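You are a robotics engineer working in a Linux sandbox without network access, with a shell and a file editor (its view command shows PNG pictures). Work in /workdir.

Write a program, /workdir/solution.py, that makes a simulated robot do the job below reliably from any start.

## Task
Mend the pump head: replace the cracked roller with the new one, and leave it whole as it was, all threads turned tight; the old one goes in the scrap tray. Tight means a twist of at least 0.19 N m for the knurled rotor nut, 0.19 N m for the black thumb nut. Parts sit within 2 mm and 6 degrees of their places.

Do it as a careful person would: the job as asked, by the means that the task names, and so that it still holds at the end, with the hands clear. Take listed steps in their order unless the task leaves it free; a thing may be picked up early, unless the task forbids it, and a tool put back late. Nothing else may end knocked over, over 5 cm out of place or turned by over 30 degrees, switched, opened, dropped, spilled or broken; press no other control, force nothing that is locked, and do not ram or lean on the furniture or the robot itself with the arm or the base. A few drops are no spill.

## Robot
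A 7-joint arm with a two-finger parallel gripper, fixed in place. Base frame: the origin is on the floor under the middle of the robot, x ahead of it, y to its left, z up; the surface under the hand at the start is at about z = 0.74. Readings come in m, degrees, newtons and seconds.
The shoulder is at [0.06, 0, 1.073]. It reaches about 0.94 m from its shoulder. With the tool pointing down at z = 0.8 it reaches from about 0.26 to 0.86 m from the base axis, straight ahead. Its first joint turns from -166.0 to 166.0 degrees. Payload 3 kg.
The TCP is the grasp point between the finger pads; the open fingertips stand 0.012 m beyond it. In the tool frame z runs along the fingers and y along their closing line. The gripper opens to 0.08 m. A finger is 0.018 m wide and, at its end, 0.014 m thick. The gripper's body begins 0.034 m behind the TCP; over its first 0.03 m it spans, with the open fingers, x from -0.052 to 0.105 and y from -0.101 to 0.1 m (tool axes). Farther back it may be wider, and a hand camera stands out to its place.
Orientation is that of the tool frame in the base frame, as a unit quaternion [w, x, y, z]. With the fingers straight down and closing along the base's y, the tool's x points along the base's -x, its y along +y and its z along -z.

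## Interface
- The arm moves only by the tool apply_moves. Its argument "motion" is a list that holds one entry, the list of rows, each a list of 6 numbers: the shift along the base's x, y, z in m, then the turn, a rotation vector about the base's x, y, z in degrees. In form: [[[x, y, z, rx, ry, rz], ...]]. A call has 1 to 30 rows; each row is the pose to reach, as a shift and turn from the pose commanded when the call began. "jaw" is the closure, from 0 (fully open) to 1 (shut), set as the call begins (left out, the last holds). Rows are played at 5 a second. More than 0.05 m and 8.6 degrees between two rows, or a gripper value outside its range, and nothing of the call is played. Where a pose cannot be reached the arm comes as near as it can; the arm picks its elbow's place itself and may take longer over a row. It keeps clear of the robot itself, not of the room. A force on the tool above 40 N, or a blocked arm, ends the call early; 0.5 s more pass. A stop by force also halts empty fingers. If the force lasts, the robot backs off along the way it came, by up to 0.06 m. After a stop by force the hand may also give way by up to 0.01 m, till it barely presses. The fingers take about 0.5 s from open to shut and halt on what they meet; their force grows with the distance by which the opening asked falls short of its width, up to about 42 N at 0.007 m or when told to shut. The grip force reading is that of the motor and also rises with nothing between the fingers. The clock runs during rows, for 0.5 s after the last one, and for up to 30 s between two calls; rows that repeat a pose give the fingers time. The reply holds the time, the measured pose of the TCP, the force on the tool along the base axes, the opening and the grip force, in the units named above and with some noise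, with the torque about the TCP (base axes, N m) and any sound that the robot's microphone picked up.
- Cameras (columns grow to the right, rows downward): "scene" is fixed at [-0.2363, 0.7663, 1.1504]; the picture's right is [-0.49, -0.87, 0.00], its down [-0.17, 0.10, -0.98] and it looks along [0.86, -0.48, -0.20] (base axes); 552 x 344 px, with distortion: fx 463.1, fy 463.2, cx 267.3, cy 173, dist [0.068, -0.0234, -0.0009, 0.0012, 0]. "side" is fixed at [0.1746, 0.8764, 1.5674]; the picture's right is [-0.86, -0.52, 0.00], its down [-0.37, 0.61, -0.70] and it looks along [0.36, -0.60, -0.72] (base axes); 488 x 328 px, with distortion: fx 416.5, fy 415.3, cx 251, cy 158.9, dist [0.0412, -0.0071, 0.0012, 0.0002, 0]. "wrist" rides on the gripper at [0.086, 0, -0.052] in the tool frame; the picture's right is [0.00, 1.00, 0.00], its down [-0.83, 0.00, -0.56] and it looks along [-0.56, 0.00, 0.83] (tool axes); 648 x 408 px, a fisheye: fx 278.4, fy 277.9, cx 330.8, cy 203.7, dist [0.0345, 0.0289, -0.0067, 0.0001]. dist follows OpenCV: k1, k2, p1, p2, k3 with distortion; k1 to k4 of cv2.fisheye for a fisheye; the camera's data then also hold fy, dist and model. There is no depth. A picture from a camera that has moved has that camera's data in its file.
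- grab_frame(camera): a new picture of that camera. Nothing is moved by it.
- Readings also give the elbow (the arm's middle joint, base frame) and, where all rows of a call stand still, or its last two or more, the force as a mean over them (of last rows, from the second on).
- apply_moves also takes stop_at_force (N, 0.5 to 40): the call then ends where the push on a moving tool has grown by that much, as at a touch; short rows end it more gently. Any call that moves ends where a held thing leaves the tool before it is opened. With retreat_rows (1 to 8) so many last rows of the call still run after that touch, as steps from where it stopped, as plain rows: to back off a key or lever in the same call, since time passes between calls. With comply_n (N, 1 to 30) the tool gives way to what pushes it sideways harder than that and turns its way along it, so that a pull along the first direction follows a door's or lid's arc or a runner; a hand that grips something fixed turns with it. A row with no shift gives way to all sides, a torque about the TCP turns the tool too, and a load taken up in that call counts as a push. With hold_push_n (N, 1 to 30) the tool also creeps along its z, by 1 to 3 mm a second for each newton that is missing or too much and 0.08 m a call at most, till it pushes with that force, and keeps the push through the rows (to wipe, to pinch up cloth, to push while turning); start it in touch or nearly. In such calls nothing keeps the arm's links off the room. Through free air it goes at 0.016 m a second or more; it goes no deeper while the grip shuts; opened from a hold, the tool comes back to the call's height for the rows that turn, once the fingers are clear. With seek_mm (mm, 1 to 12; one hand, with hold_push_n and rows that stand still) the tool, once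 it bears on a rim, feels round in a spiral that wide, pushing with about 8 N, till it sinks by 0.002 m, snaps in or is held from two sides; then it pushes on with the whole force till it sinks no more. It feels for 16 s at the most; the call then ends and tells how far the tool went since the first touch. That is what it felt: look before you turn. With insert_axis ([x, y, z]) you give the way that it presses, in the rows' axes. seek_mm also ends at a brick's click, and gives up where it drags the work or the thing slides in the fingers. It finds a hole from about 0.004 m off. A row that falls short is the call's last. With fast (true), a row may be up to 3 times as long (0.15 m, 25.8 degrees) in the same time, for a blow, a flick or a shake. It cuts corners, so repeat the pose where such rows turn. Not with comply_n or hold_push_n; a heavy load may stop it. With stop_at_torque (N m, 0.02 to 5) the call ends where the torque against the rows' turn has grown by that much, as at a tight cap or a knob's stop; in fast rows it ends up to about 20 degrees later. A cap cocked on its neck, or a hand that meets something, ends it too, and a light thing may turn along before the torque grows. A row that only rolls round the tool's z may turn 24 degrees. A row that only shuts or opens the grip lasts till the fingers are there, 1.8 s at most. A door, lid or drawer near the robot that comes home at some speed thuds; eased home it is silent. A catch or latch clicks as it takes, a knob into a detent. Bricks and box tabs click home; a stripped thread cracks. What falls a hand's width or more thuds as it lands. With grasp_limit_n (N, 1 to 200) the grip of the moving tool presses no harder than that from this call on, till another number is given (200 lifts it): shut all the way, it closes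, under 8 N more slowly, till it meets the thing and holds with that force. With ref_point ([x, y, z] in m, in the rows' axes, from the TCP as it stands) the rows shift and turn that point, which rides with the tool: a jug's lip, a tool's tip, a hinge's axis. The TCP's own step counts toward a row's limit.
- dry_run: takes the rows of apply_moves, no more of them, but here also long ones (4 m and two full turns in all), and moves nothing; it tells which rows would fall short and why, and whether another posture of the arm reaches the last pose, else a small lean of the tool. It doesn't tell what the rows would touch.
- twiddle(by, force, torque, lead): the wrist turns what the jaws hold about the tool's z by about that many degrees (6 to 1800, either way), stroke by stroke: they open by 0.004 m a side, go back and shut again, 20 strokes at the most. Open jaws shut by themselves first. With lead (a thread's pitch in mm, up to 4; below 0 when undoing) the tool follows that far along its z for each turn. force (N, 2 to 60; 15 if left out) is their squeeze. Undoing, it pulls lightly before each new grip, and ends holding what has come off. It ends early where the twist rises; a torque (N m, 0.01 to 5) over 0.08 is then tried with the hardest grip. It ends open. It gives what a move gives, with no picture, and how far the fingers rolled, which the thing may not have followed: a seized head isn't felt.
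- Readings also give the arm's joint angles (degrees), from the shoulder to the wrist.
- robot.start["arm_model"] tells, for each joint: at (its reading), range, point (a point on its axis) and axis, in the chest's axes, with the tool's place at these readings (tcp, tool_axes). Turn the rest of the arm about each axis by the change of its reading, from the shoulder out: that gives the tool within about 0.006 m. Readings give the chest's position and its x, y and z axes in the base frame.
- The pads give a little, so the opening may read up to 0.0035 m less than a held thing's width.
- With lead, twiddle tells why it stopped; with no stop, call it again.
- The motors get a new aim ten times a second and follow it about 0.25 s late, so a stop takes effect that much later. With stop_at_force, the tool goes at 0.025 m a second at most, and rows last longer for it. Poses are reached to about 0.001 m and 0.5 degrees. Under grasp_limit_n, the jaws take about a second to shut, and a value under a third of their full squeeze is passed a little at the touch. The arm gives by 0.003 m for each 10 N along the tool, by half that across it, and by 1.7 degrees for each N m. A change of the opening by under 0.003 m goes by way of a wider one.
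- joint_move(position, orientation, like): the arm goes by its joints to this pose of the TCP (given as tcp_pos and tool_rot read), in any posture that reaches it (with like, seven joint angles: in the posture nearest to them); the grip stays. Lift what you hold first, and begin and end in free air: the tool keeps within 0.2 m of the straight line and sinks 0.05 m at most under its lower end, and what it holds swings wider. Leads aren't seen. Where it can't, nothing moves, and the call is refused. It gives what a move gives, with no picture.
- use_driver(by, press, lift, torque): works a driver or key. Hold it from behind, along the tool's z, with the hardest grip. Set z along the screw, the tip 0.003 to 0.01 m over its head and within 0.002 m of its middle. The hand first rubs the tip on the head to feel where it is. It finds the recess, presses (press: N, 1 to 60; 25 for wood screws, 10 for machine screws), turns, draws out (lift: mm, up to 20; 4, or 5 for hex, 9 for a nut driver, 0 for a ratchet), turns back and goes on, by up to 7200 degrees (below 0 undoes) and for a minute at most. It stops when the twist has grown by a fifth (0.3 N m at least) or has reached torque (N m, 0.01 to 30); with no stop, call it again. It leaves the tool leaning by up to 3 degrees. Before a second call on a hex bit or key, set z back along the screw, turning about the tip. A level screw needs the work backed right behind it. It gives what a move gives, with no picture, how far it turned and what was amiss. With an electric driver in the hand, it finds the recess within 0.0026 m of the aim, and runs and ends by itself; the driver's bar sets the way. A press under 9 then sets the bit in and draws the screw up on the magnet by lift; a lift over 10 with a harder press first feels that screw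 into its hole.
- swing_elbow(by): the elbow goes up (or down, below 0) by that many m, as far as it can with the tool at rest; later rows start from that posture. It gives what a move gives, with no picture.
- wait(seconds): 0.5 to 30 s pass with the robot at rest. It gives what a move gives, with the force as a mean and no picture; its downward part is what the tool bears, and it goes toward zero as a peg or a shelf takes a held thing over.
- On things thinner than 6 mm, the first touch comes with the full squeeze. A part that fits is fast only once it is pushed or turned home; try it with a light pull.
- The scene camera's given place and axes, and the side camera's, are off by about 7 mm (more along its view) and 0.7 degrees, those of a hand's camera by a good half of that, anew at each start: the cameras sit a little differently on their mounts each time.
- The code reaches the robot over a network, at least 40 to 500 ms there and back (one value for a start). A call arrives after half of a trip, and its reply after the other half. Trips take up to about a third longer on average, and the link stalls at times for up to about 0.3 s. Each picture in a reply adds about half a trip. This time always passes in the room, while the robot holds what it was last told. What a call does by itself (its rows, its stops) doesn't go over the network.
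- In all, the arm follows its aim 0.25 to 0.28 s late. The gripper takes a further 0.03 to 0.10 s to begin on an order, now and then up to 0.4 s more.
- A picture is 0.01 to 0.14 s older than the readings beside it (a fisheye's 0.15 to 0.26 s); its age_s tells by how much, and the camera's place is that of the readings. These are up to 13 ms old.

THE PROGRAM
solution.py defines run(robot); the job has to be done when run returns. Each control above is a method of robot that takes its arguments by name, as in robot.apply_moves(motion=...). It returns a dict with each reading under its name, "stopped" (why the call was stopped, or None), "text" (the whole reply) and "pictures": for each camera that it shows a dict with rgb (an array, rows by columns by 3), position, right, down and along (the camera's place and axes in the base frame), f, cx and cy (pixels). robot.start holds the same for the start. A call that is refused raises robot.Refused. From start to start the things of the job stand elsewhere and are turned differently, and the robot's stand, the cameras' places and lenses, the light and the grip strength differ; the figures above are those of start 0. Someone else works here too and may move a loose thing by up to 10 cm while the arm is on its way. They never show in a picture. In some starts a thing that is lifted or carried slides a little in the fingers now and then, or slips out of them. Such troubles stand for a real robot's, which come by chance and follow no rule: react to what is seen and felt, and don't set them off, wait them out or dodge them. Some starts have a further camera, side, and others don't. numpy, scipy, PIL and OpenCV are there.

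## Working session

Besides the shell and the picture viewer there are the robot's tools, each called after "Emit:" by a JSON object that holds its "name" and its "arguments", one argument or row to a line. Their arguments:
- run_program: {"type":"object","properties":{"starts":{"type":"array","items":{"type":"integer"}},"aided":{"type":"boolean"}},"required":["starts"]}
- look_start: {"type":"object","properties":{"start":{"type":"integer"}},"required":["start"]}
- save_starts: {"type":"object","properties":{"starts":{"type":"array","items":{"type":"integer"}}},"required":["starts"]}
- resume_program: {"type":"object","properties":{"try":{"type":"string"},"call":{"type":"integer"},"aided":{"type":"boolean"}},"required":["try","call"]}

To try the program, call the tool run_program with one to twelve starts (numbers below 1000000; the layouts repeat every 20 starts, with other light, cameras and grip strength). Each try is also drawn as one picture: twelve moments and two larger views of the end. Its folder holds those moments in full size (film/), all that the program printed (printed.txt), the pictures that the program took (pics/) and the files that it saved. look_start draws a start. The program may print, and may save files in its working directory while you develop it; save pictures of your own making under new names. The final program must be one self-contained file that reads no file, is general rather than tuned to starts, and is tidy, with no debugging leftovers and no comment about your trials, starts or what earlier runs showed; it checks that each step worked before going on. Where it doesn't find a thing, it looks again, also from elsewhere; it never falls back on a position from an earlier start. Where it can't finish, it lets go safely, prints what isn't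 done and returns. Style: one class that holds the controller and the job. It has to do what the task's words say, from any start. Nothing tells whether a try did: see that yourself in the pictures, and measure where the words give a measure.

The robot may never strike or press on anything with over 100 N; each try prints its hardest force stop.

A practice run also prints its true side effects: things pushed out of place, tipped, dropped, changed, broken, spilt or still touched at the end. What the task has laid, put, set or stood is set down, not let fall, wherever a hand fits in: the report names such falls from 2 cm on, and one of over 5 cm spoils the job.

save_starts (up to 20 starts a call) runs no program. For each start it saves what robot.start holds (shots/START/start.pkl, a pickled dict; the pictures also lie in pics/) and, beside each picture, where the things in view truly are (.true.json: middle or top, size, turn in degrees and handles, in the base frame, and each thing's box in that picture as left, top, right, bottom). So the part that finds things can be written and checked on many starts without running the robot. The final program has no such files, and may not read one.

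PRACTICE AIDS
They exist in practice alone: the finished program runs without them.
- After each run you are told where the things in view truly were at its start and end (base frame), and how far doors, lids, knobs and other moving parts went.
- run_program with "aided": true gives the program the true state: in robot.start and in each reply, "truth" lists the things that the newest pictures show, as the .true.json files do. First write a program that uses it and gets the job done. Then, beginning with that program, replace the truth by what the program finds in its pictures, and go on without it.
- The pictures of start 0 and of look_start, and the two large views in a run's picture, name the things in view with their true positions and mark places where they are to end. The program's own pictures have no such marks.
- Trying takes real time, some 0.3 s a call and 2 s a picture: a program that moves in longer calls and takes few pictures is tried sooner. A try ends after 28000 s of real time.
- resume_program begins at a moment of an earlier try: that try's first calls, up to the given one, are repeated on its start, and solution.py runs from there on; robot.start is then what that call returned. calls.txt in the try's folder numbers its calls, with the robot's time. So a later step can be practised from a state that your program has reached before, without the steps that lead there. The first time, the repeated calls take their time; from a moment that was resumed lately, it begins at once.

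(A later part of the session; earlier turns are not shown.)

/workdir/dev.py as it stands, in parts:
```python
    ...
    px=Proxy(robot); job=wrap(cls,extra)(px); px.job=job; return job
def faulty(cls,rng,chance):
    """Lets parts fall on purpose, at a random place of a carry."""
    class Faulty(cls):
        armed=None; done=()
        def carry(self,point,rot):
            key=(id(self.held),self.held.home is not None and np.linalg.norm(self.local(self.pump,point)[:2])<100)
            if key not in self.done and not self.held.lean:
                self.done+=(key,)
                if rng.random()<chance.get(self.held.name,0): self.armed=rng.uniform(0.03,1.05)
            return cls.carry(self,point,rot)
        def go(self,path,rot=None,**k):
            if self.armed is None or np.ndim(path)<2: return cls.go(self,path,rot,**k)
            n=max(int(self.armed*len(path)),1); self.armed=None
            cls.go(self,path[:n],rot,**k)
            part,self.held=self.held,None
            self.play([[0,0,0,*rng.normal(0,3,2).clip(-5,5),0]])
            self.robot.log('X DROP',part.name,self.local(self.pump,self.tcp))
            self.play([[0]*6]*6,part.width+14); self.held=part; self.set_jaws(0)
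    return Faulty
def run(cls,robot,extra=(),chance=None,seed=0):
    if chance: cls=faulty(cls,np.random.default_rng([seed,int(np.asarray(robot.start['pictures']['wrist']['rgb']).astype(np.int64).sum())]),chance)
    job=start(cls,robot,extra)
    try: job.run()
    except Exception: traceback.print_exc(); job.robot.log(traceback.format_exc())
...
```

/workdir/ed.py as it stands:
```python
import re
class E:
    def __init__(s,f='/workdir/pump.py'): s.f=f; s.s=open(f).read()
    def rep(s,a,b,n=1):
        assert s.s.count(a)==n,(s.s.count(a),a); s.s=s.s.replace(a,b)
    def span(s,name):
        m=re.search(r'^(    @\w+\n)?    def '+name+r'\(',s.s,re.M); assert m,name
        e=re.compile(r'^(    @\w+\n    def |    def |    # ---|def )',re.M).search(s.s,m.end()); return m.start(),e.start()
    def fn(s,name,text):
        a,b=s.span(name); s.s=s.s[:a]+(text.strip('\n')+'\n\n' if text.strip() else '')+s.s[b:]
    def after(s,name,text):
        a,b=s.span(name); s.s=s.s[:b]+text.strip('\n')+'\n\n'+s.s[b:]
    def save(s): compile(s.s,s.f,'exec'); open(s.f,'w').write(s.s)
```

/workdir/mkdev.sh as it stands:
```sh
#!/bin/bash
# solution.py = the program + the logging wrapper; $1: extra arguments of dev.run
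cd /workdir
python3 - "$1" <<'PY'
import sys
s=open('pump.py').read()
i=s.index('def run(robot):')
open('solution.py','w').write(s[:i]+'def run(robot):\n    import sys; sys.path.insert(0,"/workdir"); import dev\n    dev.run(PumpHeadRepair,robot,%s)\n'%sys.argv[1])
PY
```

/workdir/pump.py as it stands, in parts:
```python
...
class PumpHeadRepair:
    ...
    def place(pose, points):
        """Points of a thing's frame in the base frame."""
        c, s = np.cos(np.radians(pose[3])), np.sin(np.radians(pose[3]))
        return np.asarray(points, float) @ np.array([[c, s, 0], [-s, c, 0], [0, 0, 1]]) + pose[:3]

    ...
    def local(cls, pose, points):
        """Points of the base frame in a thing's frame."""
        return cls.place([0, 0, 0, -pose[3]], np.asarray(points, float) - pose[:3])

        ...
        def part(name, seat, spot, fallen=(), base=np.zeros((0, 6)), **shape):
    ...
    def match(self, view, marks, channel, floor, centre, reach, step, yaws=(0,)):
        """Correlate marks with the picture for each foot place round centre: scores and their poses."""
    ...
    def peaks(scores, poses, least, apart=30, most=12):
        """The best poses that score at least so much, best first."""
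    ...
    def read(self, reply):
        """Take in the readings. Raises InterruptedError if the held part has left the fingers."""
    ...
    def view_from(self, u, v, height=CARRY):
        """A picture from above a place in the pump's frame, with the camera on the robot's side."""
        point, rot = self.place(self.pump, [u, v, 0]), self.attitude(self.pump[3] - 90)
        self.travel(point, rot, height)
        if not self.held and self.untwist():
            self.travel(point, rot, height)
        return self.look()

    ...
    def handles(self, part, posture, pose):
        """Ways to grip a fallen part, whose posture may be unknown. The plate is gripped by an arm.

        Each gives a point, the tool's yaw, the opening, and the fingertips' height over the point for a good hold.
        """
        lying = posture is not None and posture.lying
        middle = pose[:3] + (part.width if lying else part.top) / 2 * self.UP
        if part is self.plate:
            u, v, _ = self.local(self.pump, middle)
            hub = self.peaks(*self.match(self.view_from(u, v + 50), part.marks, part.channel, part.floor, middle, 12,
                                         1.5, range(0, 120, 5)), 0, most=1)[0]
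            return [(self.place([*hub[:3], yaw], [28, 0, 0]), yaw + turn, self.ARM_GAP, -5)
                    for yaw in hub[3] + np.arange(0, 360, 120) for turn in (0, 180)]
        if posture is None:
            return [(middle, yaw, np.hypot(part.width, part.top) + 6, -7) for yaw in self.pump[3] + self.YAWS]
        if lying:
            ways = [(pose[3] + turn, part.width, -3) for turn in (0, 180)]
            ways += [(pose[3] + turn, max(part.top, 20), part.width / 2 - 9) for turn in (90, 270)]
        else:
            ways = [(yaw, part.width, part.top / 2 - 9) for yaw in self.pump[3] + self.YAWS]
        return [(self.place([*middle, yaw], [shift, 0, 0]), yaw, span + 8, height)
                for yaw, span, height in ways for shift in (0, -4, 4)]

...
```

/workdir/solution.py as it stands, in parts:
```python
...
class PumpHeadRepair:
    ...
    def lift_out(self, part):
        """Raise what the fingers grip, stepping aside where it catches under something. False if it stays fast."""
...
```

```bash
cd /workdir; python3 - <<'P'
from ed import E
e=E()
e.rep("""        if part is self.plate:
            u, v, _ = self.local(self.pump, middle)
            hub = self.peaks(*self.match(self.view_from(u, v + 50), part.marks, part.channel, part.floor, middle, 12,
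                                         1.5, range(0, 120, 5)), 0, most=1)[0]
            return [(self.place([*hub[:3], yaw], [28, 0, 0]), yaw + turn, self.ARM_GAP, -5)
                    for yaw in hub[3] + np.arange(0, 360, 120) for turn in (0, 180)]
""","""        if part is self.plate:
            if posture is None:
                u, v, _ = self.local(self.pump, middle)
                pose, = self.peaks(*self.match(self.view_from(u, v + 50), part.marks, part.channel, part.floor, middle,
                                               12, 1.5, range(0, 120, 5)), 0, most=1)
            return [(self.place([*pose[:2], middle[2], yaw], [28, 0, 0]), yaw + turn, self.ARM_GAP, -5)
                    for yaw in pose[3] + np.arange(0, 360, 120) for turn in (0, 180)]
""")
e.save()
s=open('dev.py').read()
s=s.replace("def faulty(cls,rng,chance):","def faulty(cls,rng,chance,near=False):").replace("self.armed=rng.uniform(0.03,1.05)","self.armed=rng.uniform(0.03,1.05) if not near else rng.uniform(0.68,0.98) if key[1] else rng.uniform(0.03,0.32)")
s=s.replace("chance=None,seed=0):","chance=None,seed=0,near=False):").replace("sum())]),chance)","sum())]),chance,near)")
open('dev.py','w').write(s)
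P
awk 'length>120' pump.py; cp pump.py old/pump_v12.py; ./mkdev.sh "chance={'new roller':1,'cracked roller':0.7,'rotor nut':0.4,'rotor plate':0.4,'spacer':0.08,'thumb nut':0.08},seed=5,near=True"; tail -3 solution.py; cat rec.sh
```

```text
def run(robot):
    import sys; sys.path.insert(0,"/workdir"); import dev
    dev.run(PumpHeadRepair,robot,chance={'new roller':1,'cracked roller':0.7,'rotor nut':0.4,'rotor plate':0.4,'spacer':0.08,'thumb nut':0.08},seed=5,near=True)
#!/bin/bash
# the story of each fall
for r in "$@"; do echo "== $r"; awk '/X DROP|left the tool/{on=1} on&&/X DROP|left the tool| T (approach|find_on_pump)|< (feel|fetch|stand_up|find_on_pump|grasp)|  ! (remove|install)|< (remove|install)/{print} /< (remove|install)/{on=0}' $r/log.txt | sed -E 's/ cpu [0-9.]+//; s/^ *([0-9]+) +[0-9.]+ +/\1 /; s/ +/ /g' | grep -vE '< (grasp .* True|find_on_pump .* \[)' | cut -c1-130; done
```

Emit:
{"name": "run_program", "arguments": {
  "starts": [186,187,188,189,190,191,192,193,194,195],
  "aided": true
}}

```text
start 186: the program ran to its end; ended at 1086 s after 651 calls; force stops 0; side effects: none; picture: runs/046_start186/film.png
truly, at the start (base frame, m): roller middle [0.634, 0.393, 0.831], turned -45.0 degrees; roller middle [0.59, 0.381, 0.831], turned -45.0 degrees; roller middle [0.497, 0.3, 0.753], turned -145.0 degrees; rotor plate middle [0.619, 0.378, 0.853], turned -45.0 degrees; pump cover middle [0.615, 0.375, 0.899], turned -45.0 degrees; nylon spacer middle [0.566, 0.424, 0.897], turned -45.0 degrees; nylon spacer middle [0.664, 0.326, 0.897], turned -45.0 degrees; knurled rotor nut middle [0.615, 0.375, 0.868], turned -45.0 degrees; black thumb nut middle [0.566, 0.424, 0.907], turned -45.0 degrees; black thumb nut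 middle [0.664, 0.326, 0.907], turned -45.0 degrees; cracked roller middle [0.622, 0.35, 0.831], turned -45.0 degrees; scrap top [0.709, 0.192, 0.744], turned -59.0 degrees
truly, at the end (base frame, m): roller middle [0.633, 0.393, 0.831], turned -45.0 degrees; roller middle [0.59, 0.381, 0.831], turned -45.0 degrees; roller middle [0.497, 0.3, 0.753], turned -145.0 degrees; rotor plate middle [0.619, 0.378, 0.853], turned -45.0 degrees; pump cover middle [0.615, 0.374, 0.899], turned -45.0 degrees; nylon spacer middle [0.517, 0.129, 0.744], turned -46.0 degrees; nylon spacer middle [0.665, 0.213, 0.748], turned -17.0 degrees; knurled rotor nut middle [0.615, 0.374, 0.868], turned -45.0 degrees; black thumb nut middle [0.416, 0.225, 0.746], turned 38.0 degrees; black thumb nut middle [0.467, 0.176, 0.746], turned 41.0 degrees; cracked roller middle [0.622, 0.349, 0.831], turned -45.0 degrees; scrap top [0.711, 0.192, 0.744], turned -59.0 degrees; scrap tray middle [0.711, 0.192, 0.751], turned -59.0 degrees; roller pump middle [0.615, 0.374, 0.826], turned -45.0 degrees
the spacer slipped out of the fingers
Stopped: the spacer could not be picked up. Not done: take off the spacer; take off the cover; take off the rotor nut; find the rotor's angle; take off the rotor plate; find the cracked roller; put the cracked roller in the scrap tray; fit the new roller; fit the rotor plate; fit the rotor nut; fit the cover; fit the spacer; fit the spacer; fit the thumb nut; fit the thumb nut.

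start 187: the program ran to its end; ended at 1542 s after 804 calls; force stops 4, the hardest at 40 N; side effects: none; picture: runs/046_start187/film.png
truly, at the start (base frame, m): roller middle [0.563, 0.464, 0.831], turned -45.0 degrees; roller middle [0.519, 0.452, 0.831], turned -45.0 degrees; roller middle [0.274, 0.603, 0.753], turned 174.0 degrees; rotor plate middle [0.548, 0.449, 0.853], turned -45.0 degrees; pump cover middle [0.544, 0.445, 0.899], turned -45.0 degrees; nylon spacer middle [0.496, 0.494, 0.897], turned -45.0 degrees; nylon spacer middle [0.593, 0.397, 0.897], turned -45.0 degrees; knurled rotor nut middle [0.544, 0.445, 0.868], turned -45.0 degrees; black thumb nut middle [0.496, 0.494, 0.907], turned -45.0 degrees; black thumb nut middle [0.593, 0.397, 0.907], turned -45.0 degrees; cracked roller middle [0.551, 0.42, 0.831], turned -45.0 degrees; scrap top [0.716, 0.289, 0.744], turned -74.0 degrees; spares dish middle [0.389, 0.573, 0.746], turned -39.0 degrees
truly, at the end (base frame, m): roller middle [0.566, 0.462, 0.831], turned -42.0 degrees; roller middle [0.524, 0.449, 0.831], turned -45.0 degrees; roller middle [0.274, 0.603, 0.753], turned 174.0 degrees; rotor plate middle [0.522, 0.396, 0.82], turned -81.0 degrees; pump cover middle [0.262, 0.423, 0.751], turned -45.0 degrees; nylon spacer middle [0.445, 0.199, 0.744], turned -45.0 degrees; nylon spacer middle [0.495, 0.148, 0.744], turned -45.0 degrees; knurled rotor nut middle [0.439, 0.304, 0.746], turned 3.0 degrees; black thumb nut middle [0.347, 0.299, 0.746], turned 46.0 degrees; black thumb nut middle [0.396, 0.249, 0.746], turned 53.0 degrees; cracked roller middle [0.557, 0.419, 0.831], turned -43.0 degrees; scrap top [0.716, 0.289, 0.744], turned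 -74.0 degrees; spares dish middle [0.389, 0.573, 0.746], turned -39.0 degrees; roller pump middle [0.549, 0.443, 0.826], turned -42.0 degrees
the rotor nut slipped out of the fingers
the rotor plate slipped out of the fingers
Stopped: the rotor plate is lost or lies where the fingers cannot get at it. Not done: take off the rotor plate; find the cracked roller; put the cracked roller in the scrap tray; fit the new roller; fit the rotor plate; fit the rotor nut; fit the cover; fit the spacer; fit the spacer; fit the thumb nut; fit the thumb nut.

start 188: the program ran to its end; ended at 1533 s after 919 calls; force stops 0; side effects: none; picture: runs/046_start188/film.png
truly, at the start (base frame, m): roller middle [0.669, 0.429, 0.831], turned -45.0 degrees; roller middle [0.625, 0.417, 0.831], turned -45.0 degrees; roller middle [0.593, 0.592, 0.753], turned -54.0 degrees; rotor plate middle [0.654, 0.414, 0.853], turned -45.0 degrees; pump cover middle [0.651, 0.41, 0.899], turned -45.0 degrees; nylon spacer middle [0.602, 0.459, 0.897], turned -45.0 degrees; nylon spacer middle [0.699, 0.361, 0.897], turned -45.0 degrees; knurled rotor nut middle [0.651, 0.41, 0.868], turned -45.0 degrees; black thumb nut middle [0.602, 0.459, 0.907], turned -45.0 degrees; black thumb nut middle [0.699, 0.361, 0.907], turned -45.0 degrees; cracked roller middle [0.657, 0.385, 0.831], turned -45.0 degrees; scrap top [0.827, 0.197, 0.744], turned -60.0 degrees
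truly, at the end (base frame, m): roller middle [0.67, 0.429, 0.831], turned -45.0 degrees; roller middle [0.626, 0.417, 0.831], turned -45.0 degrees; roller middle [0.658, 0.385, 0.831], turned -175.0 degrees; rotor plate middle [0.655, 0.414, 0.853], turned -45.0 degrees; pump cover middle [0.651, 0.411, 0.899], turned -45.0 degrees; nylon spacer middle [0.602, 0.459, 0.897], turned -44.0 degrees; nylon spacer middle [0.7, 0.361, 0.897], turned -47.0 degrees; knurled rotor nut middle [0.651, 0.41, 0.868], turned -176.0 degrees; black thumb nut middle [0.451, 0.262, 0.746], turned 124.0 degrees; black thumb nut middle [0.91, 0.416, 0.746], turned -127.0 degrees; cracked roller middle [0.827, 0.197, 0.757], turned -165.0 degrees; scrap top [0.827, 0.197, 0.744], turned -60.0 degrees; scrap tray middle [0.827, 0.197, 0.751], turned -60.0 degrees; roller pump middle [0.651, 0.41, 0.826], turned -45.0 degrees
the new roller slipped out of the fingers
the thumb nut slipped out of the fingers
Stopped: the thumb nut is lost or lies where the fingers cannot get at it. Not done: fit the thumb nut; fit the thumb nut.

start 189: the program ran to its end; ended at 767 s after 486 calls; force stops 0; side effects: rp rotor nut on the floor; picture: runs/046_start189/film.png
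truly, at the start (base frame, m): roller middle [0.563, 0.464, 0.831], turned -45.0 degrees; roller middle [0.519, 0.452, 0.831], turned -45.0 degrees; roller middle [0.482, 0.677, 0.753], turned 90.0 degrees; rotor plate middle [0.548, 0.449, 0.853], turned -45.0 degrees; pump cover middle [0.544, 0.445, 0.899], turned -45.0 degrees; nylon spacer middle [0.496, 0.494, 0.897], turned -45.0 degrees; nylon spacer middle [0.593, 0.397, 0.897], turned -45.0 degrees; knurled rotor nut middle [0.544, 0.445, 0.868], turned -45.0 degrees; black thumb nut middle [0.496, 0.494, 0.907], turned -45.0 degrees; black thumb nut middle [0.593, 0.397, 0.907], turned -45.0 degrees; cracked roller middle [0.551, 0.42, 0.831], turned -45.0 degrees; scrap top [0.752, 0.316, 0.744], turned -26.0 degrees
truly, at the end (base frame, m): roller middle [0.562, 0.463, 0.831], turned -45.0 degrees; roller middle [0.519, 0.452, 0.831], turned -44.0 degrees; roller middle [0.482, 0.677, 0.753], turned 90.0 degrees; rotor plate middle [0.549, 0.449, 0.853], turned -45.0 degrees; pump cover middle [0.262, 0.424, 0.751], turned -45.0 degrees; nylon spacer middle [0.446, 0.2, 0.744], turned -45.0 degrees; nylon spacer middle [0.495, 0.147, 0.744], turned -45.0 degrees; knurled rotor nut middle [0.162, 1.272, 0.013], turned -111.0 degrees; black thumb nut middle [0.346, 0.297, 0.746], turned 131.0 degrees; black thumb nut middle [0.397, 0.248, 0.746], turned 53.0 degrees; cracked roller middle [0.551, 0.42, 0.831], turned -45.0 degrees; scrap top [0.752, 0.316, 0.744], turned -26.0 degrees; spares dish middle [0.389, 0.573, 0.746], turned -39.0 degrees; roller pump middle [0.544, 0.445, 0.826], turned -45.0 degrees
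the rotor nut slipped out of the fingers
Stopped: the rotor nut is lost or lies where the fingers cannot get at it. Not done: take off the rotor nut; find the rotor's angle; take off the rotor plate; find the cracked roller; put the cracked roller in the scrap tray; fit the new roller; fit the rotor plate; fit the rotor nut; fit the cover; fit the spacer; fit the spacer; fit the thumb nut; fit the thumb nut.

start 190: the program ran to its end; ended at 2180 s after 1207 calls; force stops 0; side effects: none; picture: runs/046_start190/film.png
truly, at the start (base frame, m): roller middle [0.598, 0.429, 0.831], turned -45.0 degrees; roller middle [0.555, 0.417, 0.831], turned -45.0 degrees; roller middle [0.457, 0.357, 0.753], turned -73.0 degrees; rotor plate middle [0.584, 0.414, 0.853], turned -45.0 degrees; pump cover middle [0.58, 0.41, 0.899], turned -45.0 degrees; nylon spacer middle [0.531, 0.459, 0.897], turned -45.0 degrees; nylon spacer middle [0.629, 0.361, 0.897], turned -45.0 degrees; knurled rotor nut middle [0.58, 0.41, 0.868], turned -45.0 degrees; black thumb nut middle [0.531, 0.459, 0.907], turned -45.0 degrees; black thumb nut middle [0.629, 0.361, 0.907], turned -45.0 degrees; cracked roller middle [0.587, 0.385, 0.831], turned -45.0 degrees; scrap top [0.79, 0.222, 0.744], turned -67.0 degrees
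truly, at the end (base frame, m): roller middle [0.599, 0.429, 0.831], turned -45.0 degrees; roller middle [0.556, 0.417, 0.831], turned -46.0 degrees; roller middle [0.587, 0.385, 0.831], turned -164.0 degrees; rotor plate middle [0.583, 0.414, 0.853], turned -45.0 degrees; pump cover middle [0.581, 0.41, 0.899], turned -45.0 degrees; nylon spacer middle [0.532, 0.459, 0.897], turned -46.0 degrees; nylon spacer middle [0.629, 0.361, 0.897], turned -44.0 degrees; knurled rotor nut middle [0.58, 0.41, 0.868], turned 162.0 degrees; black thumb nut middle [0.532, 0.459, 0.907], turned -92.0 degrees; black thumb nut middle [0.629, 0.361, 0.907], turned -179.0 degrees; cracked roller middle [0.789, 0.22, 0.757], turned 178.0 degrees; scrap top [0.79, 0.222, 0.744], turned -67.0 degrees; roller pump middle [0.58, 0.41, 0.826], turned -45.0 degrees; spares dish middle [0.424, 0.537, 0.746], turned -39.0 degrees; pump leaflet middle [0.732, 0.647, 0.873], turned -54.0 degrees
the cracked roller slipped out of the fingers
the new roller slipped out of the fingers
the new roller slipped out of the fingers
The pump head is mended.

start 191: the program ran to its end; ended at 1252 s after 661 calls; force stops 0; side effects: none; picture: runs/046_start191/film.png
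truly, at the start (base frame, m): roller middle [0.12, 0.626, 0.831], turned 0.0 degrees; roller middle [0.097, 0.587, 0.831], turned 0.0 degrees; roller middle [0.094, 0.47, 0.753], turned -12.0 degrees; rotor plate middle [0.12, 0.605, 0.853], turned 0.0 degrees; pump cover middle [0.12, 0.6, 0.899], turned 0.0 degrees; nylon spacer middle [0.051, 0.6, 0.897], turned 0.0 degrees; nylon spacer middle [0.189, 0.6, 0.897], turned 0.0 degrees; knurled rotor nut middle [0.12, 0.6, 0.868], turned 0.0 degrees; black thumb nut middle [0.051, 0.6, 0.907], turned 0.0 degrees; black thumb nut middle [0.189, 0.6, 0.907], turned 0.0 degrees; cracked roller middle [0.143, 0.587, 0.831], turned 0.0 degrees; scrap top [0.372, 0.695, 0.744], turned 12.0 degrees; spares dish middle [-0.08, 0.58, 0.746], turned 6.0 degrees; roller pump middle [0.12, 0.6, 0.826], turned 0.0 degrees
truly, at the end (base frame, m): roller middle [0.12, 0.626, 0.831], turned 0.0 degrees; roller middle [0.098, 0.587, 0.831], turned 0.0 degrees; roller middle [0.094, 0.47, 0.753], turned -12.0 degrees; rotor plate middle [0.12, 0.605, 0.853], turned 0.0 degrees; pump cover middle [-0.065, 0.386, 0.751], turned 0.0 degrees; nylon spacer middle [0.225, 0.354, 0.744], turned 0.0 degrees; knurled rotor nut middle [0.125, 0.546, 0.818], turned 85.0 degrees; black thumb nut middle [0.084, 0.354, 0.746], turned -169.0 degrees; black thumb nut middle [0.156, 0.354, 0.746], turned 108.0 degrees; cracked roller middle [0.143, 0.587, 0.831], turned 0.0 degrees; scrap top [0.372, 0.695, 0.744], turned 12.0 degrees; pump leaflet middle [0.167, 0.897, 0.873], turned -2.0 degrees; roller pump middle [0.12, 0.599, 0.826], turned 0.0 degrees; scrap tray middle [0.372, 0.695, 0.751], turned 12.0 degrees; spares dish middle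 [-0.08, 0.58, 0.746], turned 6.0 degrees
the rotor nut slipped out of the fingers
Stopped: the rotor nut is lost or lies where the fingers cannot get at it. Not done: take off the rotor nut; find the rotor's angle; take off the rotor plate; find the cracked roller; put the cracked roller in the scrap tray; fit the new roller; fit the rotor plate; fit the rotor nut; fit the cover; fit the spacer; fit the spacer; fit the thumb nut; fit the thumb nut.

start 192: the program ran to its end; ended at 2483 s after 1365 calls; force stops 0; side effects: none; picture: runs/046_start192/film.png
truly, at the start (base frame, m): roller middle [0.598, 0.358, 0.831], turned -45.0 degrees; roller middle [0.555, 0.346, 0.831], turned -45.0 degrees; roller middle [0.464, 0.278, 0.753], turned 40.0 degrees; rotor plate middle [0.584, 0.343, 0.853], turned -45.0 degrees; pump cover middle [0.58, 0.339, 0.899], turned -45.0 degrees; nylon spacer middle [0.531, 0.388, 0.897], turned -45.0 degrees; nylon spacer middle [0.629, 0.291, 0.897], turned -45.0 degrees; knurled rotor nut middle [0.58, 0.339, 0.868], turned -45.0 degrees; black thumb nut middle [0.531, 0.388, 0.907], turned -45.0 degrees; black thumb nut middle [0.629, 0.291, 0.907], turned -45.0 degrees; cracked roller middle [0.587, 0.314, 0.831], turned -45.0 degrees; scrap top [0.683, 0.166, 0.744], turned -154.0 degrees; spares dish middle [0.424, 0.467, 0.746], turned -39.0 degrees; hose barb middle [0.371, 0.689, 0.759], turned 135.0 degrees; end plate middle [0.198, 0.7, 0.753], turned -41.0 degrees; spring washer middle [0.332, 0.727, 0.755], turned 135.0 degrees
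truly, at the end (base frame, m): roller middle [0.598, 0.356, 0.831], turned -45.0 degrees; roller middle [0.554, 0.344, 0.831], turned -45.0 degrees; roller middle [0.586, 0.312, 0.831], turned 15.0 degrees; rotor plate middle [0.583, 0.341, 0.853], turned -45.0 degrees; pump cover middle [0.58, 0.338, 0.899], turned -45.0 degrees; nylon spacer middle [0.531, 0.386, 0.897], turned -60.0 degrees; nylon spacer middle [0.628, 0.289, 0.897], turned 103.0 degrees; knurled rotor nut middle [0.579, 0.338, 0.868], turned 29.0 degrees; black thumb nut middle [0.53, 0.386, 0.907], turned -73.0 degrees; black thumb nut middle [0.628, 0.289, 0.907], turned -168.0 degrees; cracked roller middle [0.684, 0.165, 0.757], turned -104.0 degrees; scrap top [0.683, 0.166, 0.744], turned -154.0 degrees; roller pump middle [0.579, 0.338, 0.826], turned -45.0 degrees; spares dish middle [0.424, 0.467, 0.746], turned -39.0 degrees; pump leaflet middle [0.813, 0.537, 0.873], turned -48.0 degrees; scrap tray middle [0.683, 0.166, 0.751], turned -154.0 degrees
the rotor plate slipped out of the fingers
the cracked roller slipped out of the fingers
the new roller slipped out of the fingers
the new roller slipped out of the fingers
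the rotor nut slipped out of the fingers
the spacer slipped out of the fingers
The pump head is mended.

start 193: the program ran to its end; ended at 2226 s after 1104 calls; force stops 2, the hardest at 40 N; side effects: none; picture: runs/046_start193/film.png
truly, at the start (base frame, m): roller middle [0.634, 0.322, 0.831], turned -45.0 degrees; roller middle [0.59, 0.311, 0.831], turned -45.0 degrees; roller middle [0.41, 0.313, 0.753], turned 2.0 degrees; rotor plate middle [0.619, 0.308, 0.853], turned -45.0 degrees; pump cover middle [0.615, 0.304, 0.899], turned -45.0 degrees; nylon spacer middle [0.566, 0.353, 0.897], turned -45.0 degrees; nylon spacer middle [0.664, 0.255, 0.897], turned -45.0 degrees; knurled rotor nut middle [0.615, 0.304, 0.868], turned -45.0 degrees; black thumb nut middle [0.566, 0.353, 0.907], turned -45.0 degrees; black thumb nut middle [0.664, 0.255, 0.907], turned -45.0 degrees; cracked roller middle [0.622, 0.279, 0.831], turned -45.0 degrees; scrap top [0.663, 0.071, 0.744], turned -20.0 degrees; roller pump middle [0.615, 0.304, 0.826], turned -45.0 degrees; spares dish middle [0.46, 0.431, 0.746], turned -39.0 degrees
truly, at the end (base frame, m): roller middle [0.633, 0.322, 0.831], turned -45.0 degrees; roller middle [0.59, 0.311, 0.831], turned -44.0 degrees; roller middle [0.622, 0.278, 0.831], turned -72.0 degrees; rotor plate middle [0.573, 0.271, 0.824], turned -40.0 degrees; pump cover middle [0.324, 0.274, 0.751], turned -45.0 degrees; nylon spacer middle [0.52, 0.056, 0.744], turned -45.0 degrees; nylon spacer middle [0.565, 0.006, 0.744], turned -45.0 degrees; knurled rotor nut middle [0.426, 0.177, 0.746], turned -146.0 degrees; black thumb nut middle [0.655, -0.033, 0.746], turned -165.0 degrees; black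 thumb nut middle [0.469, 0.106, 0.746], turned 112.0 degrees; cracked roller middle [0.663, 0.07, 0.757], turned -135.0 degrees; scrap top [0.663, 0.071, 0.744], turned -20.0 degrees; spares dish middle [0.46, 0.431, 0.746], turned -39.0 degrees; roller pump middle [0.615, 0.304, 0.826], turned -45.0 degrees
the thumb nut slipped out of the fingers
the thumb nut slipped out of the fingers
the rotor nut slipped out of the fingers
the new roller slipped out of the fingers
the new roller slipped out of the fingers
the rotor plate slipped out of the fingers
Stopped: the rotor plate is lost or lies where the fingers cannot get at it. Not done: fit the rotor plate; fit the rotor nut; fit the cover; fit the spacer; fit the spacer; fit the thumb nut; fit the thumb nut.

start 194: the program ran to its end; ended at 1327 s after 778 calls; force stops 0; side effects: none; picture: runs/046_start194/film.png
truly, at the start (base frame, m): roller middle [0.563, 0.393, 0.831], turned -45.0 degrees; roller middle [0.519, 0.381, 0.831], turned -45.0 degrees; roller middle [0.611, 0.499, 0.753], turned 179.0 degrees; rotor plate middle [0.548, 0.378, 0.853], turned -45.0 degrees; pump cover middle [0.544, 0.375, 0.899], turned -45.0 degrees; nylon spacer middle [0.496, 0.424, 0.897], turned -45.0 degrees; nylon spacer middle [0.593, 0.326, 0.897], turned -45.0 degrees; knurled rotor nut middle [0.544, 0.375, 0.868], turned -45.0 degrees; black thumb nut middle [0.496, 0.424, 0.907], turned -45.0 degrees; black thumb nut middle [0.593, 0.326, 0.907], turned -45.0 degrees; cracked roller middle [0.551, 0.35, 0.831], turned -45.0 degrees; scrap top [0.698, 0.187, 0.744], turned -64.0 degrees
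truly, at the end (base frame, m): roller middle [0.563, 0.392, 0.831], turned -46.0 degrees; roller middle [0.519, 0.381, 0.831], turned -45.0 degrees; roller middle [0.564, 0.366, 0.829], turned -174.0 degrees; rotor plate middle [0.45, 0.228, 0.748], turned 0.0 degrees; pump cover middle [0.262, 0.354, 0.751], turned -45.0 degrees; nylon spacer middle [0.448, 0.127, 0.744], turned -46.0 degrees; nylon spacer middle [0.494, 0.075, 0.744], turned -55.0 degrees; knurled rotor nut middle [0.388, 0.281, 0.746], turned 19.0 degrees; black thumb nut middle [0.348, 0.228, 0.746], turned 131.0 degrees; black thumb nut middle [0.397, 0.178, 0.746], turned 38.0 degrees; cracked roller middle [0.699, 0.188, 0.757], turned -135.0 degrees; scrap top [0.698, 0.187, 0.744], turned -64.0 degrees; roller pump middle [0.544, 0.374, 0.826], turned -45.0 degrees; spares dish middle [0.389, 0.502, 0.746], turned -39.0 degrees
the new roller slipped out of the fingers
Stopped: the new roller is lost or lies where the fingers cannot get at it. Not done: fit the new roller; fit the rotor plate; fit the rotor nut; fit the cover; fit the spacer; fit the spacer; fit the thumb nut; fit the thumb nut.

start 195: the program ran to its end; ended at 2631 s after 1280 calls; force stops 2, the hardest at 40 N; side effects: none; picture: runs/046_start195/film.png
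truly, at the start (base frame, m): roller middle [0.669, 0.429, 0.831], turned -45.0 degrees; roller middle [0.625, 0.417, 0.831], turned -45.0 degrees; roller middle [0.434, 0.44, 0.753], turned 13.0 degrees; rotor plate middle [0.654, 0.414, 0.853], turned -45.0 degrees; pump cover middle [0.651, 0.41, 0.899], turned -45.0 degrees; nylon spacer middle [0.602, 0.459, 0.897], turned -45.0 degrees; nylon spacer middle [0.699, 0.361, 0.897], turned -45.0 degrees; knurled rotor nut middle [0.651, 0.41, 0.868], turned -45.0 degrees; black thumb nut middle [0.602, 0.459, 0.907], turned -45.0 degrees; black thumb nut middle [0.699, 0.361, 0.907], turned -45.0 degrees; cracked roller middle [0.657, 0.385, 0.831], turned -45.0 degrees; scrap top [0.766, 0.26, 0.744], turned -72.0 degrees; spares dish middle [0.495, 0.537, 0.746], turned -39.0 degrees
truly, at the end (base frame, m): roller middle [0.667, 0.426, 0.831], turned -45.0 degrees; roller middle [0.624, 0.415, 0.831], turned -45.0 degrees; roller middle [0.643, 0.39, 0.831], turned 107.0 degrees; rotor plate middle [0.653, 0.412, 0.853], turned -45.0 degrees; pump cover middle [0.65, 0.409, 0.899], turned -45.0 degrees; nylon spacer middle [0.614, 0.353, 0.816], turned -43.0 degrees; nylon spacer middle [0.698, 0.36, 0.897], turned -48.0 degrees; knurled rotor nut middle [0.649, 0.409, 0.868], turned -119.0 degrees; black thumb nut middle [0.454, 0.262, 0.746], turned 44.0 degrees; black thumb nut middle [0.692, 0.084, 0.746], turned 132.0 degrees; cracked roller middle [0.767, 0.258, 0.757], turned 165.0 degrees; scrap top [0.766, 0.259, 0.744], turned -72.0 degrees; spares dish middle [0.495, 0.537, 0.746], turned -39.0 degrees; roller pump middle [0.649, 0.409, 0.826], turned -45.0 degrees
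the thumb nut slipped out of the fingers
the spacer slipped out of the fingers
the cracked roller slipped out of the fingers
the new roller slipped out of the fingers
the rotor nut slipped out of the fingers
the spacer slipped out of the fingers
Stopped: the spacer is lost or lies where the fingers cannot get at it. Not done: fit the spacer; fit the thumb nut; fit the thumb nut.
```

```bash
cd /workdir; cp old/pump_v11.py solution.py; cat > rec.sh <<'P'
#!/bin/bash
# the story of each fall
for r in "$@"; do echo "== $r"; awk '/X DROP|left the tool/{on=1} on&&/X DROP|left the tool| T (approach|find_on_pump|find_by_pump)|< (feel|fetch|stand_up|find_on_pump|find_by_pump|grasp|slide_clear|insert|lift_out)|  ! (remove|install)|< (remove|install)/{print} /< (remove|install)/{on=0}' $r/log.txt | sed -E 's/ cpu [0-9.]+//; s/^ *([0-9]+) +[0-9.]+ +/\1 /; s/ +/ /g' | grep -vE '< (grasp .* True|find_(on|by)_pump .* \[|lift_out.*True)' | cut -c1-110; done
P
./rec.sh runs/046_start{186,188,191,194}
```

```text
== runs/046_start186
251 X DROP spacer [ 94.4 -58.8 181.9]
264 < feel spacer = None
273 < find_on_pump spacer = None
284 T approach spacer spacer [148.2 -79.7 4.5] err [-0. 0. 0.1] tilt 0
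285 < grasp spacer = False
297 T approach spacer spacer [142.4 -74. 0. ] err [-0. 8.2 -4.4] tilt 0
298 < grasp spacer = False
410 < find_by_pump spacer = None
421 T approach spacer spacer [148.2 -79.3 4.6] err [-0.7 0.3 0.1] tilt 0
422 < grasp spacer = False
446 T approach spacer spacer [148. -78.7 4.6] err [-0.4 0.9 0.2] tilt 0
447 < grasp spacer = False
534 T approach spacer spacer [148.9 -78. 4.4] err [ 0.7 0.8 -0. ] tilt 0
535 < grasp spacer = False
547 T approach spacer spacer [148.4 -79. 4.3] err [-0.3 0.4 -0.1] tilt 0
548 < grasp spacer = False
560 T approach spacer spacer [148.1 -78.8 4.4] err [-0.4 0.7 0. ] tilt 0
561 < grasp spacer = False
576 T approach spacer spacer [148.7 -78.5 4. ] err [ 0.2 0.5 -0.5] tilt 0
577 < grasp spacer = False
586 T approach spacer spacer [148.6 -78.7 4.6] err [0. 0.5 0.2] tilt 0
587 < grasp spacer = False
596 T approach spacer spacer [148.7 -78.9 4.7] err [-1. 0.2 0.3] tilt 0
597 < grasp spacer = False
609 T approach spacer spacer [148.8 -78.7 6.8] err [0.2 0.3 2.4] tilt 0
610 < grasp spacer = False
622 T approach spacer spacer [148.7 -77.9 4.5] err [0.7 0.9 0.1] tilt 0
623 < grasp spacer = False
635 T approach spacer spacer [148.8 -79.1 4.8] err [-0.1 0. 0.4] tilt 0
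636 < grasp spacer = False
648 T approach spacer spacer [149. -79. 5.2] err [ 0.1 -0. 0.8] tilt 0
649 < grasp spacer = False
649 ! remove RuntimeError('the spacer could not be picked up')
== runs/046_start188
430 X DROP new roller [ 50.9 -61.1 160. ]
441 < feel new roller = None
450 < find_on_pump new roller = None
464 T approach new roller lying [131.6 -50.2 0. ] err [-0.3 -0.4 3.5] tilt 90
479 < fetch new roller = True
479 < stand_up new roller = None
488 T approach new roller lying [ 259.2 -204. 0. ] err [-0.2 0.6 3.5] tilt 90
498 < stand_up new roller = None
507 T approach new roller new roller [ 259.2 -205.7 0. ] err [-0.4 0.4 -0.5] tilt 0
516 < insert new roller = True
527 < feel new roller = 0.32
527 < install new roller = None
781 X DROP thumb nut [ 68.5 -9.2 201.5]
795 < feel thumb nut = None
804 < find_on_pump thumb nut = None
840 < find_by_pump thumb nut = None
885 < find_on_pump thumb nut = None
918 ! install RuntimeError('the thumb nut is lost or lies where the fingers cannot get at it')
== runs/046_start191
314 X DROP rotor nut [-12.4 -51.3 150.6]
325 < feel rotor nut = None
334 T find_on_pump rotor nut rotor nut [-15.1 -52.2 79.2] err [0.1 0.2 0.2] tilt 0
341 < fetch rotor nut rotor nut = False
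351 T find_on_pump rotor nut rotor nut [-15.3 -52.2 78.8] err [ 0. 0.2 -0.1] tilt 0
356 < slide_clear rotor nut = True
367 T find_on_pump rotor nut rotor nut [ -9. -53. 78.7] err [ 0.3 0.5 -0.2] tilt 0
374 < fetch rotor nut rotor nut = False
384 T find_on_pump rotor nut rotor nut [ -8.9 -53.1 79.4] err [0.4 0.4 0.4] tilt 0
391 < fetch rotor nut rotor nut = False
401 T find_on_pump rotor nut rotor nut [ -8.9 -53.1 78.8] err [ 0.4 0.3 -0.1] tilt 0
406 < slide_clear rotor nut = True
417 T find_on_pump rotor nut rotor nut [ 1.4 -51.5 78.8] err [-0.4 -0.1 -0.2] tilt 0
424 < fetch rotor nut rotor nut = False
470 < find_by_pump rotor nut = None
530 T find_on_pump rotor nut rotor nut [ 1.3 -51.6 78.8] err [-0.5 0.1 -0.2] tilt 0
540 < fetch rotor nut rotor nut = False
550 T find_on_pump rotor nut rotor nut [ 1.3 -51.7 78.7] err [-0.4 -0. -0.3] tilt 0
555 < slide_clear rotor nut = True
566 T find_on_pump rotor nut rotor nut [ -7.4 -53.9 78.9] err [-0.1 -0.3 -0. ] tilt 0
576 < fetch rotor nut rotor nut = False
586 T find_on_pump rotor nut rotor nut [ -7.3 -53.8 78.8] err [ 0. -0.1 -0.1] tilt 0
593 < fetch rotor nut rotor nut = False
603 T find_on_pump rotor nut rotor nut [ -7.4 -53.8 79. ] err [-0.1 -0.2 0.1] tilt 0
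608 < slide_clear rotor nut = True
619 T find_on_pump rotor nut rotor nut [ 4.8 -53.3 78.4] err [ 0.1 0.4 -0.5] tilt 0
626 < fetch rotor nut rotor nut = False
660 ! remove RuntimeError('the rotor nut is lost or lies where the fingers cannot get at it')
== runs/046_start194
424 X DROP new roller [ 10.7 15. 171.6]
435 < feel new roller = None
444 T find_on_pump new roller None [15. 13.5 98. ] err [0. 5.3 8.1] tilt 90
450 < fetch new roller = False
460 T find_on_pump new roller lying [18. 10.6 89.9] err [ 1.1 0.1 -0. ] tilt 90
460 < slide_clear new roller = False
466 < fetch new roller = False
476 T find_on_pump new roller lying [18.3 10.9 89.6] err [ 1.5 0.1 -0.3] tilt 90
482 < fetch new roller = False
492 T find_on_pump new roller lying [18.1 10.4 89.9] err [ 1. -0.1 -0.1] tilt 90
498 < fetch new roller = False
508 T find_on_pump new roller lying [18. 10.6 90.1] err [1.1 0.1 0.2] tilt 90
512 < slide_clear new roller = True
522 T find_on_pump new roller None [13.5 15. 98. ] err [1. 6.4 8.1] tilt 90
528 < fetch new roller = False
586 < find_by_pump new roller = None
643 T find_on_pump new roller lying [18.1 10.6 89.8] err [ 1.2 -0. -0.1] tilt 90
650 < fetch new roller = False
660 T find_on_pump new roller None [15. 13.5 98. ] err [1. 4.3 8.1] tilt 90
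664 < slide_clear new roller = True
674 T find_on_pump new roller lying [18.2 10.1 89.6] err [ 0.9 0.6 -0.3] tilt 90
680 < fetch new roller = False
690 T find_on_pump new roller None [15. 13.5 98. ] err [1. 5.3 8.1] tilt 90
697 < fetch new roller = False
707 T find_on_pump new roller lying [18.7 10.6 88.8] err [ 1.6 0.6 -1.1] tilt 90
711 < slide_clear new roller = True
721 T find_on_pump new roller lying [19.5 8.7 88.4] err [ 0.8 0.7 -1.5] tilt 90
728 < fetch new roller = False
777 ! install RuntimeError('the new roller is lost or lies where the fingers cannot get at it')
```

```bash
cd /workdir && ls && cmp solution.py old/pump_v11.py; cmp pump.py old/pump_v12.py; wc -l pump.py solution.py; cat mkdev.sh; cat rec.sh; cat mkt.sh; cat ed.py
```

```text
__pycache__
base0.py
cal0.py
dev.py
dr.py
drop1.py
ed.py
ins.py
lg.sh
lib.py
mk212.sh
mkdev.sh
mkt.sh
mos.py
mv.sh
off.py
old
pics
pump.py
rec.sh
runs
shots
solution.py
start0
t.py
tmp
tq.py
v1.py
vis.py
  1372 pump.py
  1311 solution.py
  2683 total
#!/bin/bash
# solution.py = the program + the logging wrapper; $1: extra arguments of dev.run
cd /workdir
python3 - "$1" <<'PY'
import sys
s=open('pump.py').read()
i=s.index('def run(robot):')
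open('solution.py','w').write(s[:i]+'def run(robot):\n    import sys; sys.path.insert(0,"/workdir"); import dev\n    dev.run(PumpHeadRepair,robot,%s)\n'%sys.argv[1])
PY
#!/bin/bash
# the story of each fall
for r in "$@"; do echo "== $r"; awk '/X DROP|left the tool/{on=1} on&&/X DROP|left the tool| T (approach|find_on_pump|find_by_pump)|< (feel|fetch|stand_up|find_on_pump|find_by_pump|grasp|slide_clear|insert|lift_out)|  ! (remove|install)|< (remove|install)/{print} /< (remove|install)/{on=0}' $r/log.txt | sed -E 's/ cpu [0-9.]+//; s/^ *([0-9]+) +[0-9.]+ +/\1 /; s/ +/ /g' | grep -vE '< (grasp .* True|find_(on|by)_pump .* \[|lift_out.*True)' | cut -c1-110; done
#!/bin/bash
# solution.py = the program + a test body from stdin (job j)
cd /workdir
python3 - "$1" "$2" "$(cat)" <<'PY'
import sys,textwrap
s=open('pump.py').read()
i=s.index('def run(robot):')
open('solution.py','w').write(s[:i]+'def run(robot):\n    import sys,traceback; sys.path.insert(0,"/workdir"); import dev\n    j=dev.resume(PumpHeadRepair,robot,"%s",%s)\n    try:\n%s\n    except Exception: traceback.print_exc()\n'%(sys.argv[1],sys.argv[2],textwrap.indent(sys.argv[3],' '*8)))
PY
import re
class E:
    def __init__(s,f='/workdir/pump.py'): s.f=f; s.s=open(f).read()
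    def rep(s,a,b,n=1):
        assert s.s.count(a)==n,(s.s.count(a),a); s.s=s.s.replace(a,b)
    def span(s,name):
        m=re.search(r'^(    @\w+\n)?    def '+name+r'\(',s.s,re.M); assert m,name
        e=re.compile(r'^(    @\w+\n    def |    def |    # ---|def )',re.M).search(s.s,m.end()); return m.start(),e.start()
    def fn(s,name,text):
        a,b=s.span(name); s.s=s.s[:a]+(text.strip('\n')+'\n\n' if text.strip() else '')+s.s[b:]
    def after(s,name,text):
        a,b=s.span(name); s.s=s.s[:b]+text.strip('\n')+'\n\n'+s.s[b:]
    def save(s): compile(s.s,s.f,'exec'); open(s.f,'w').write(s.s)
```

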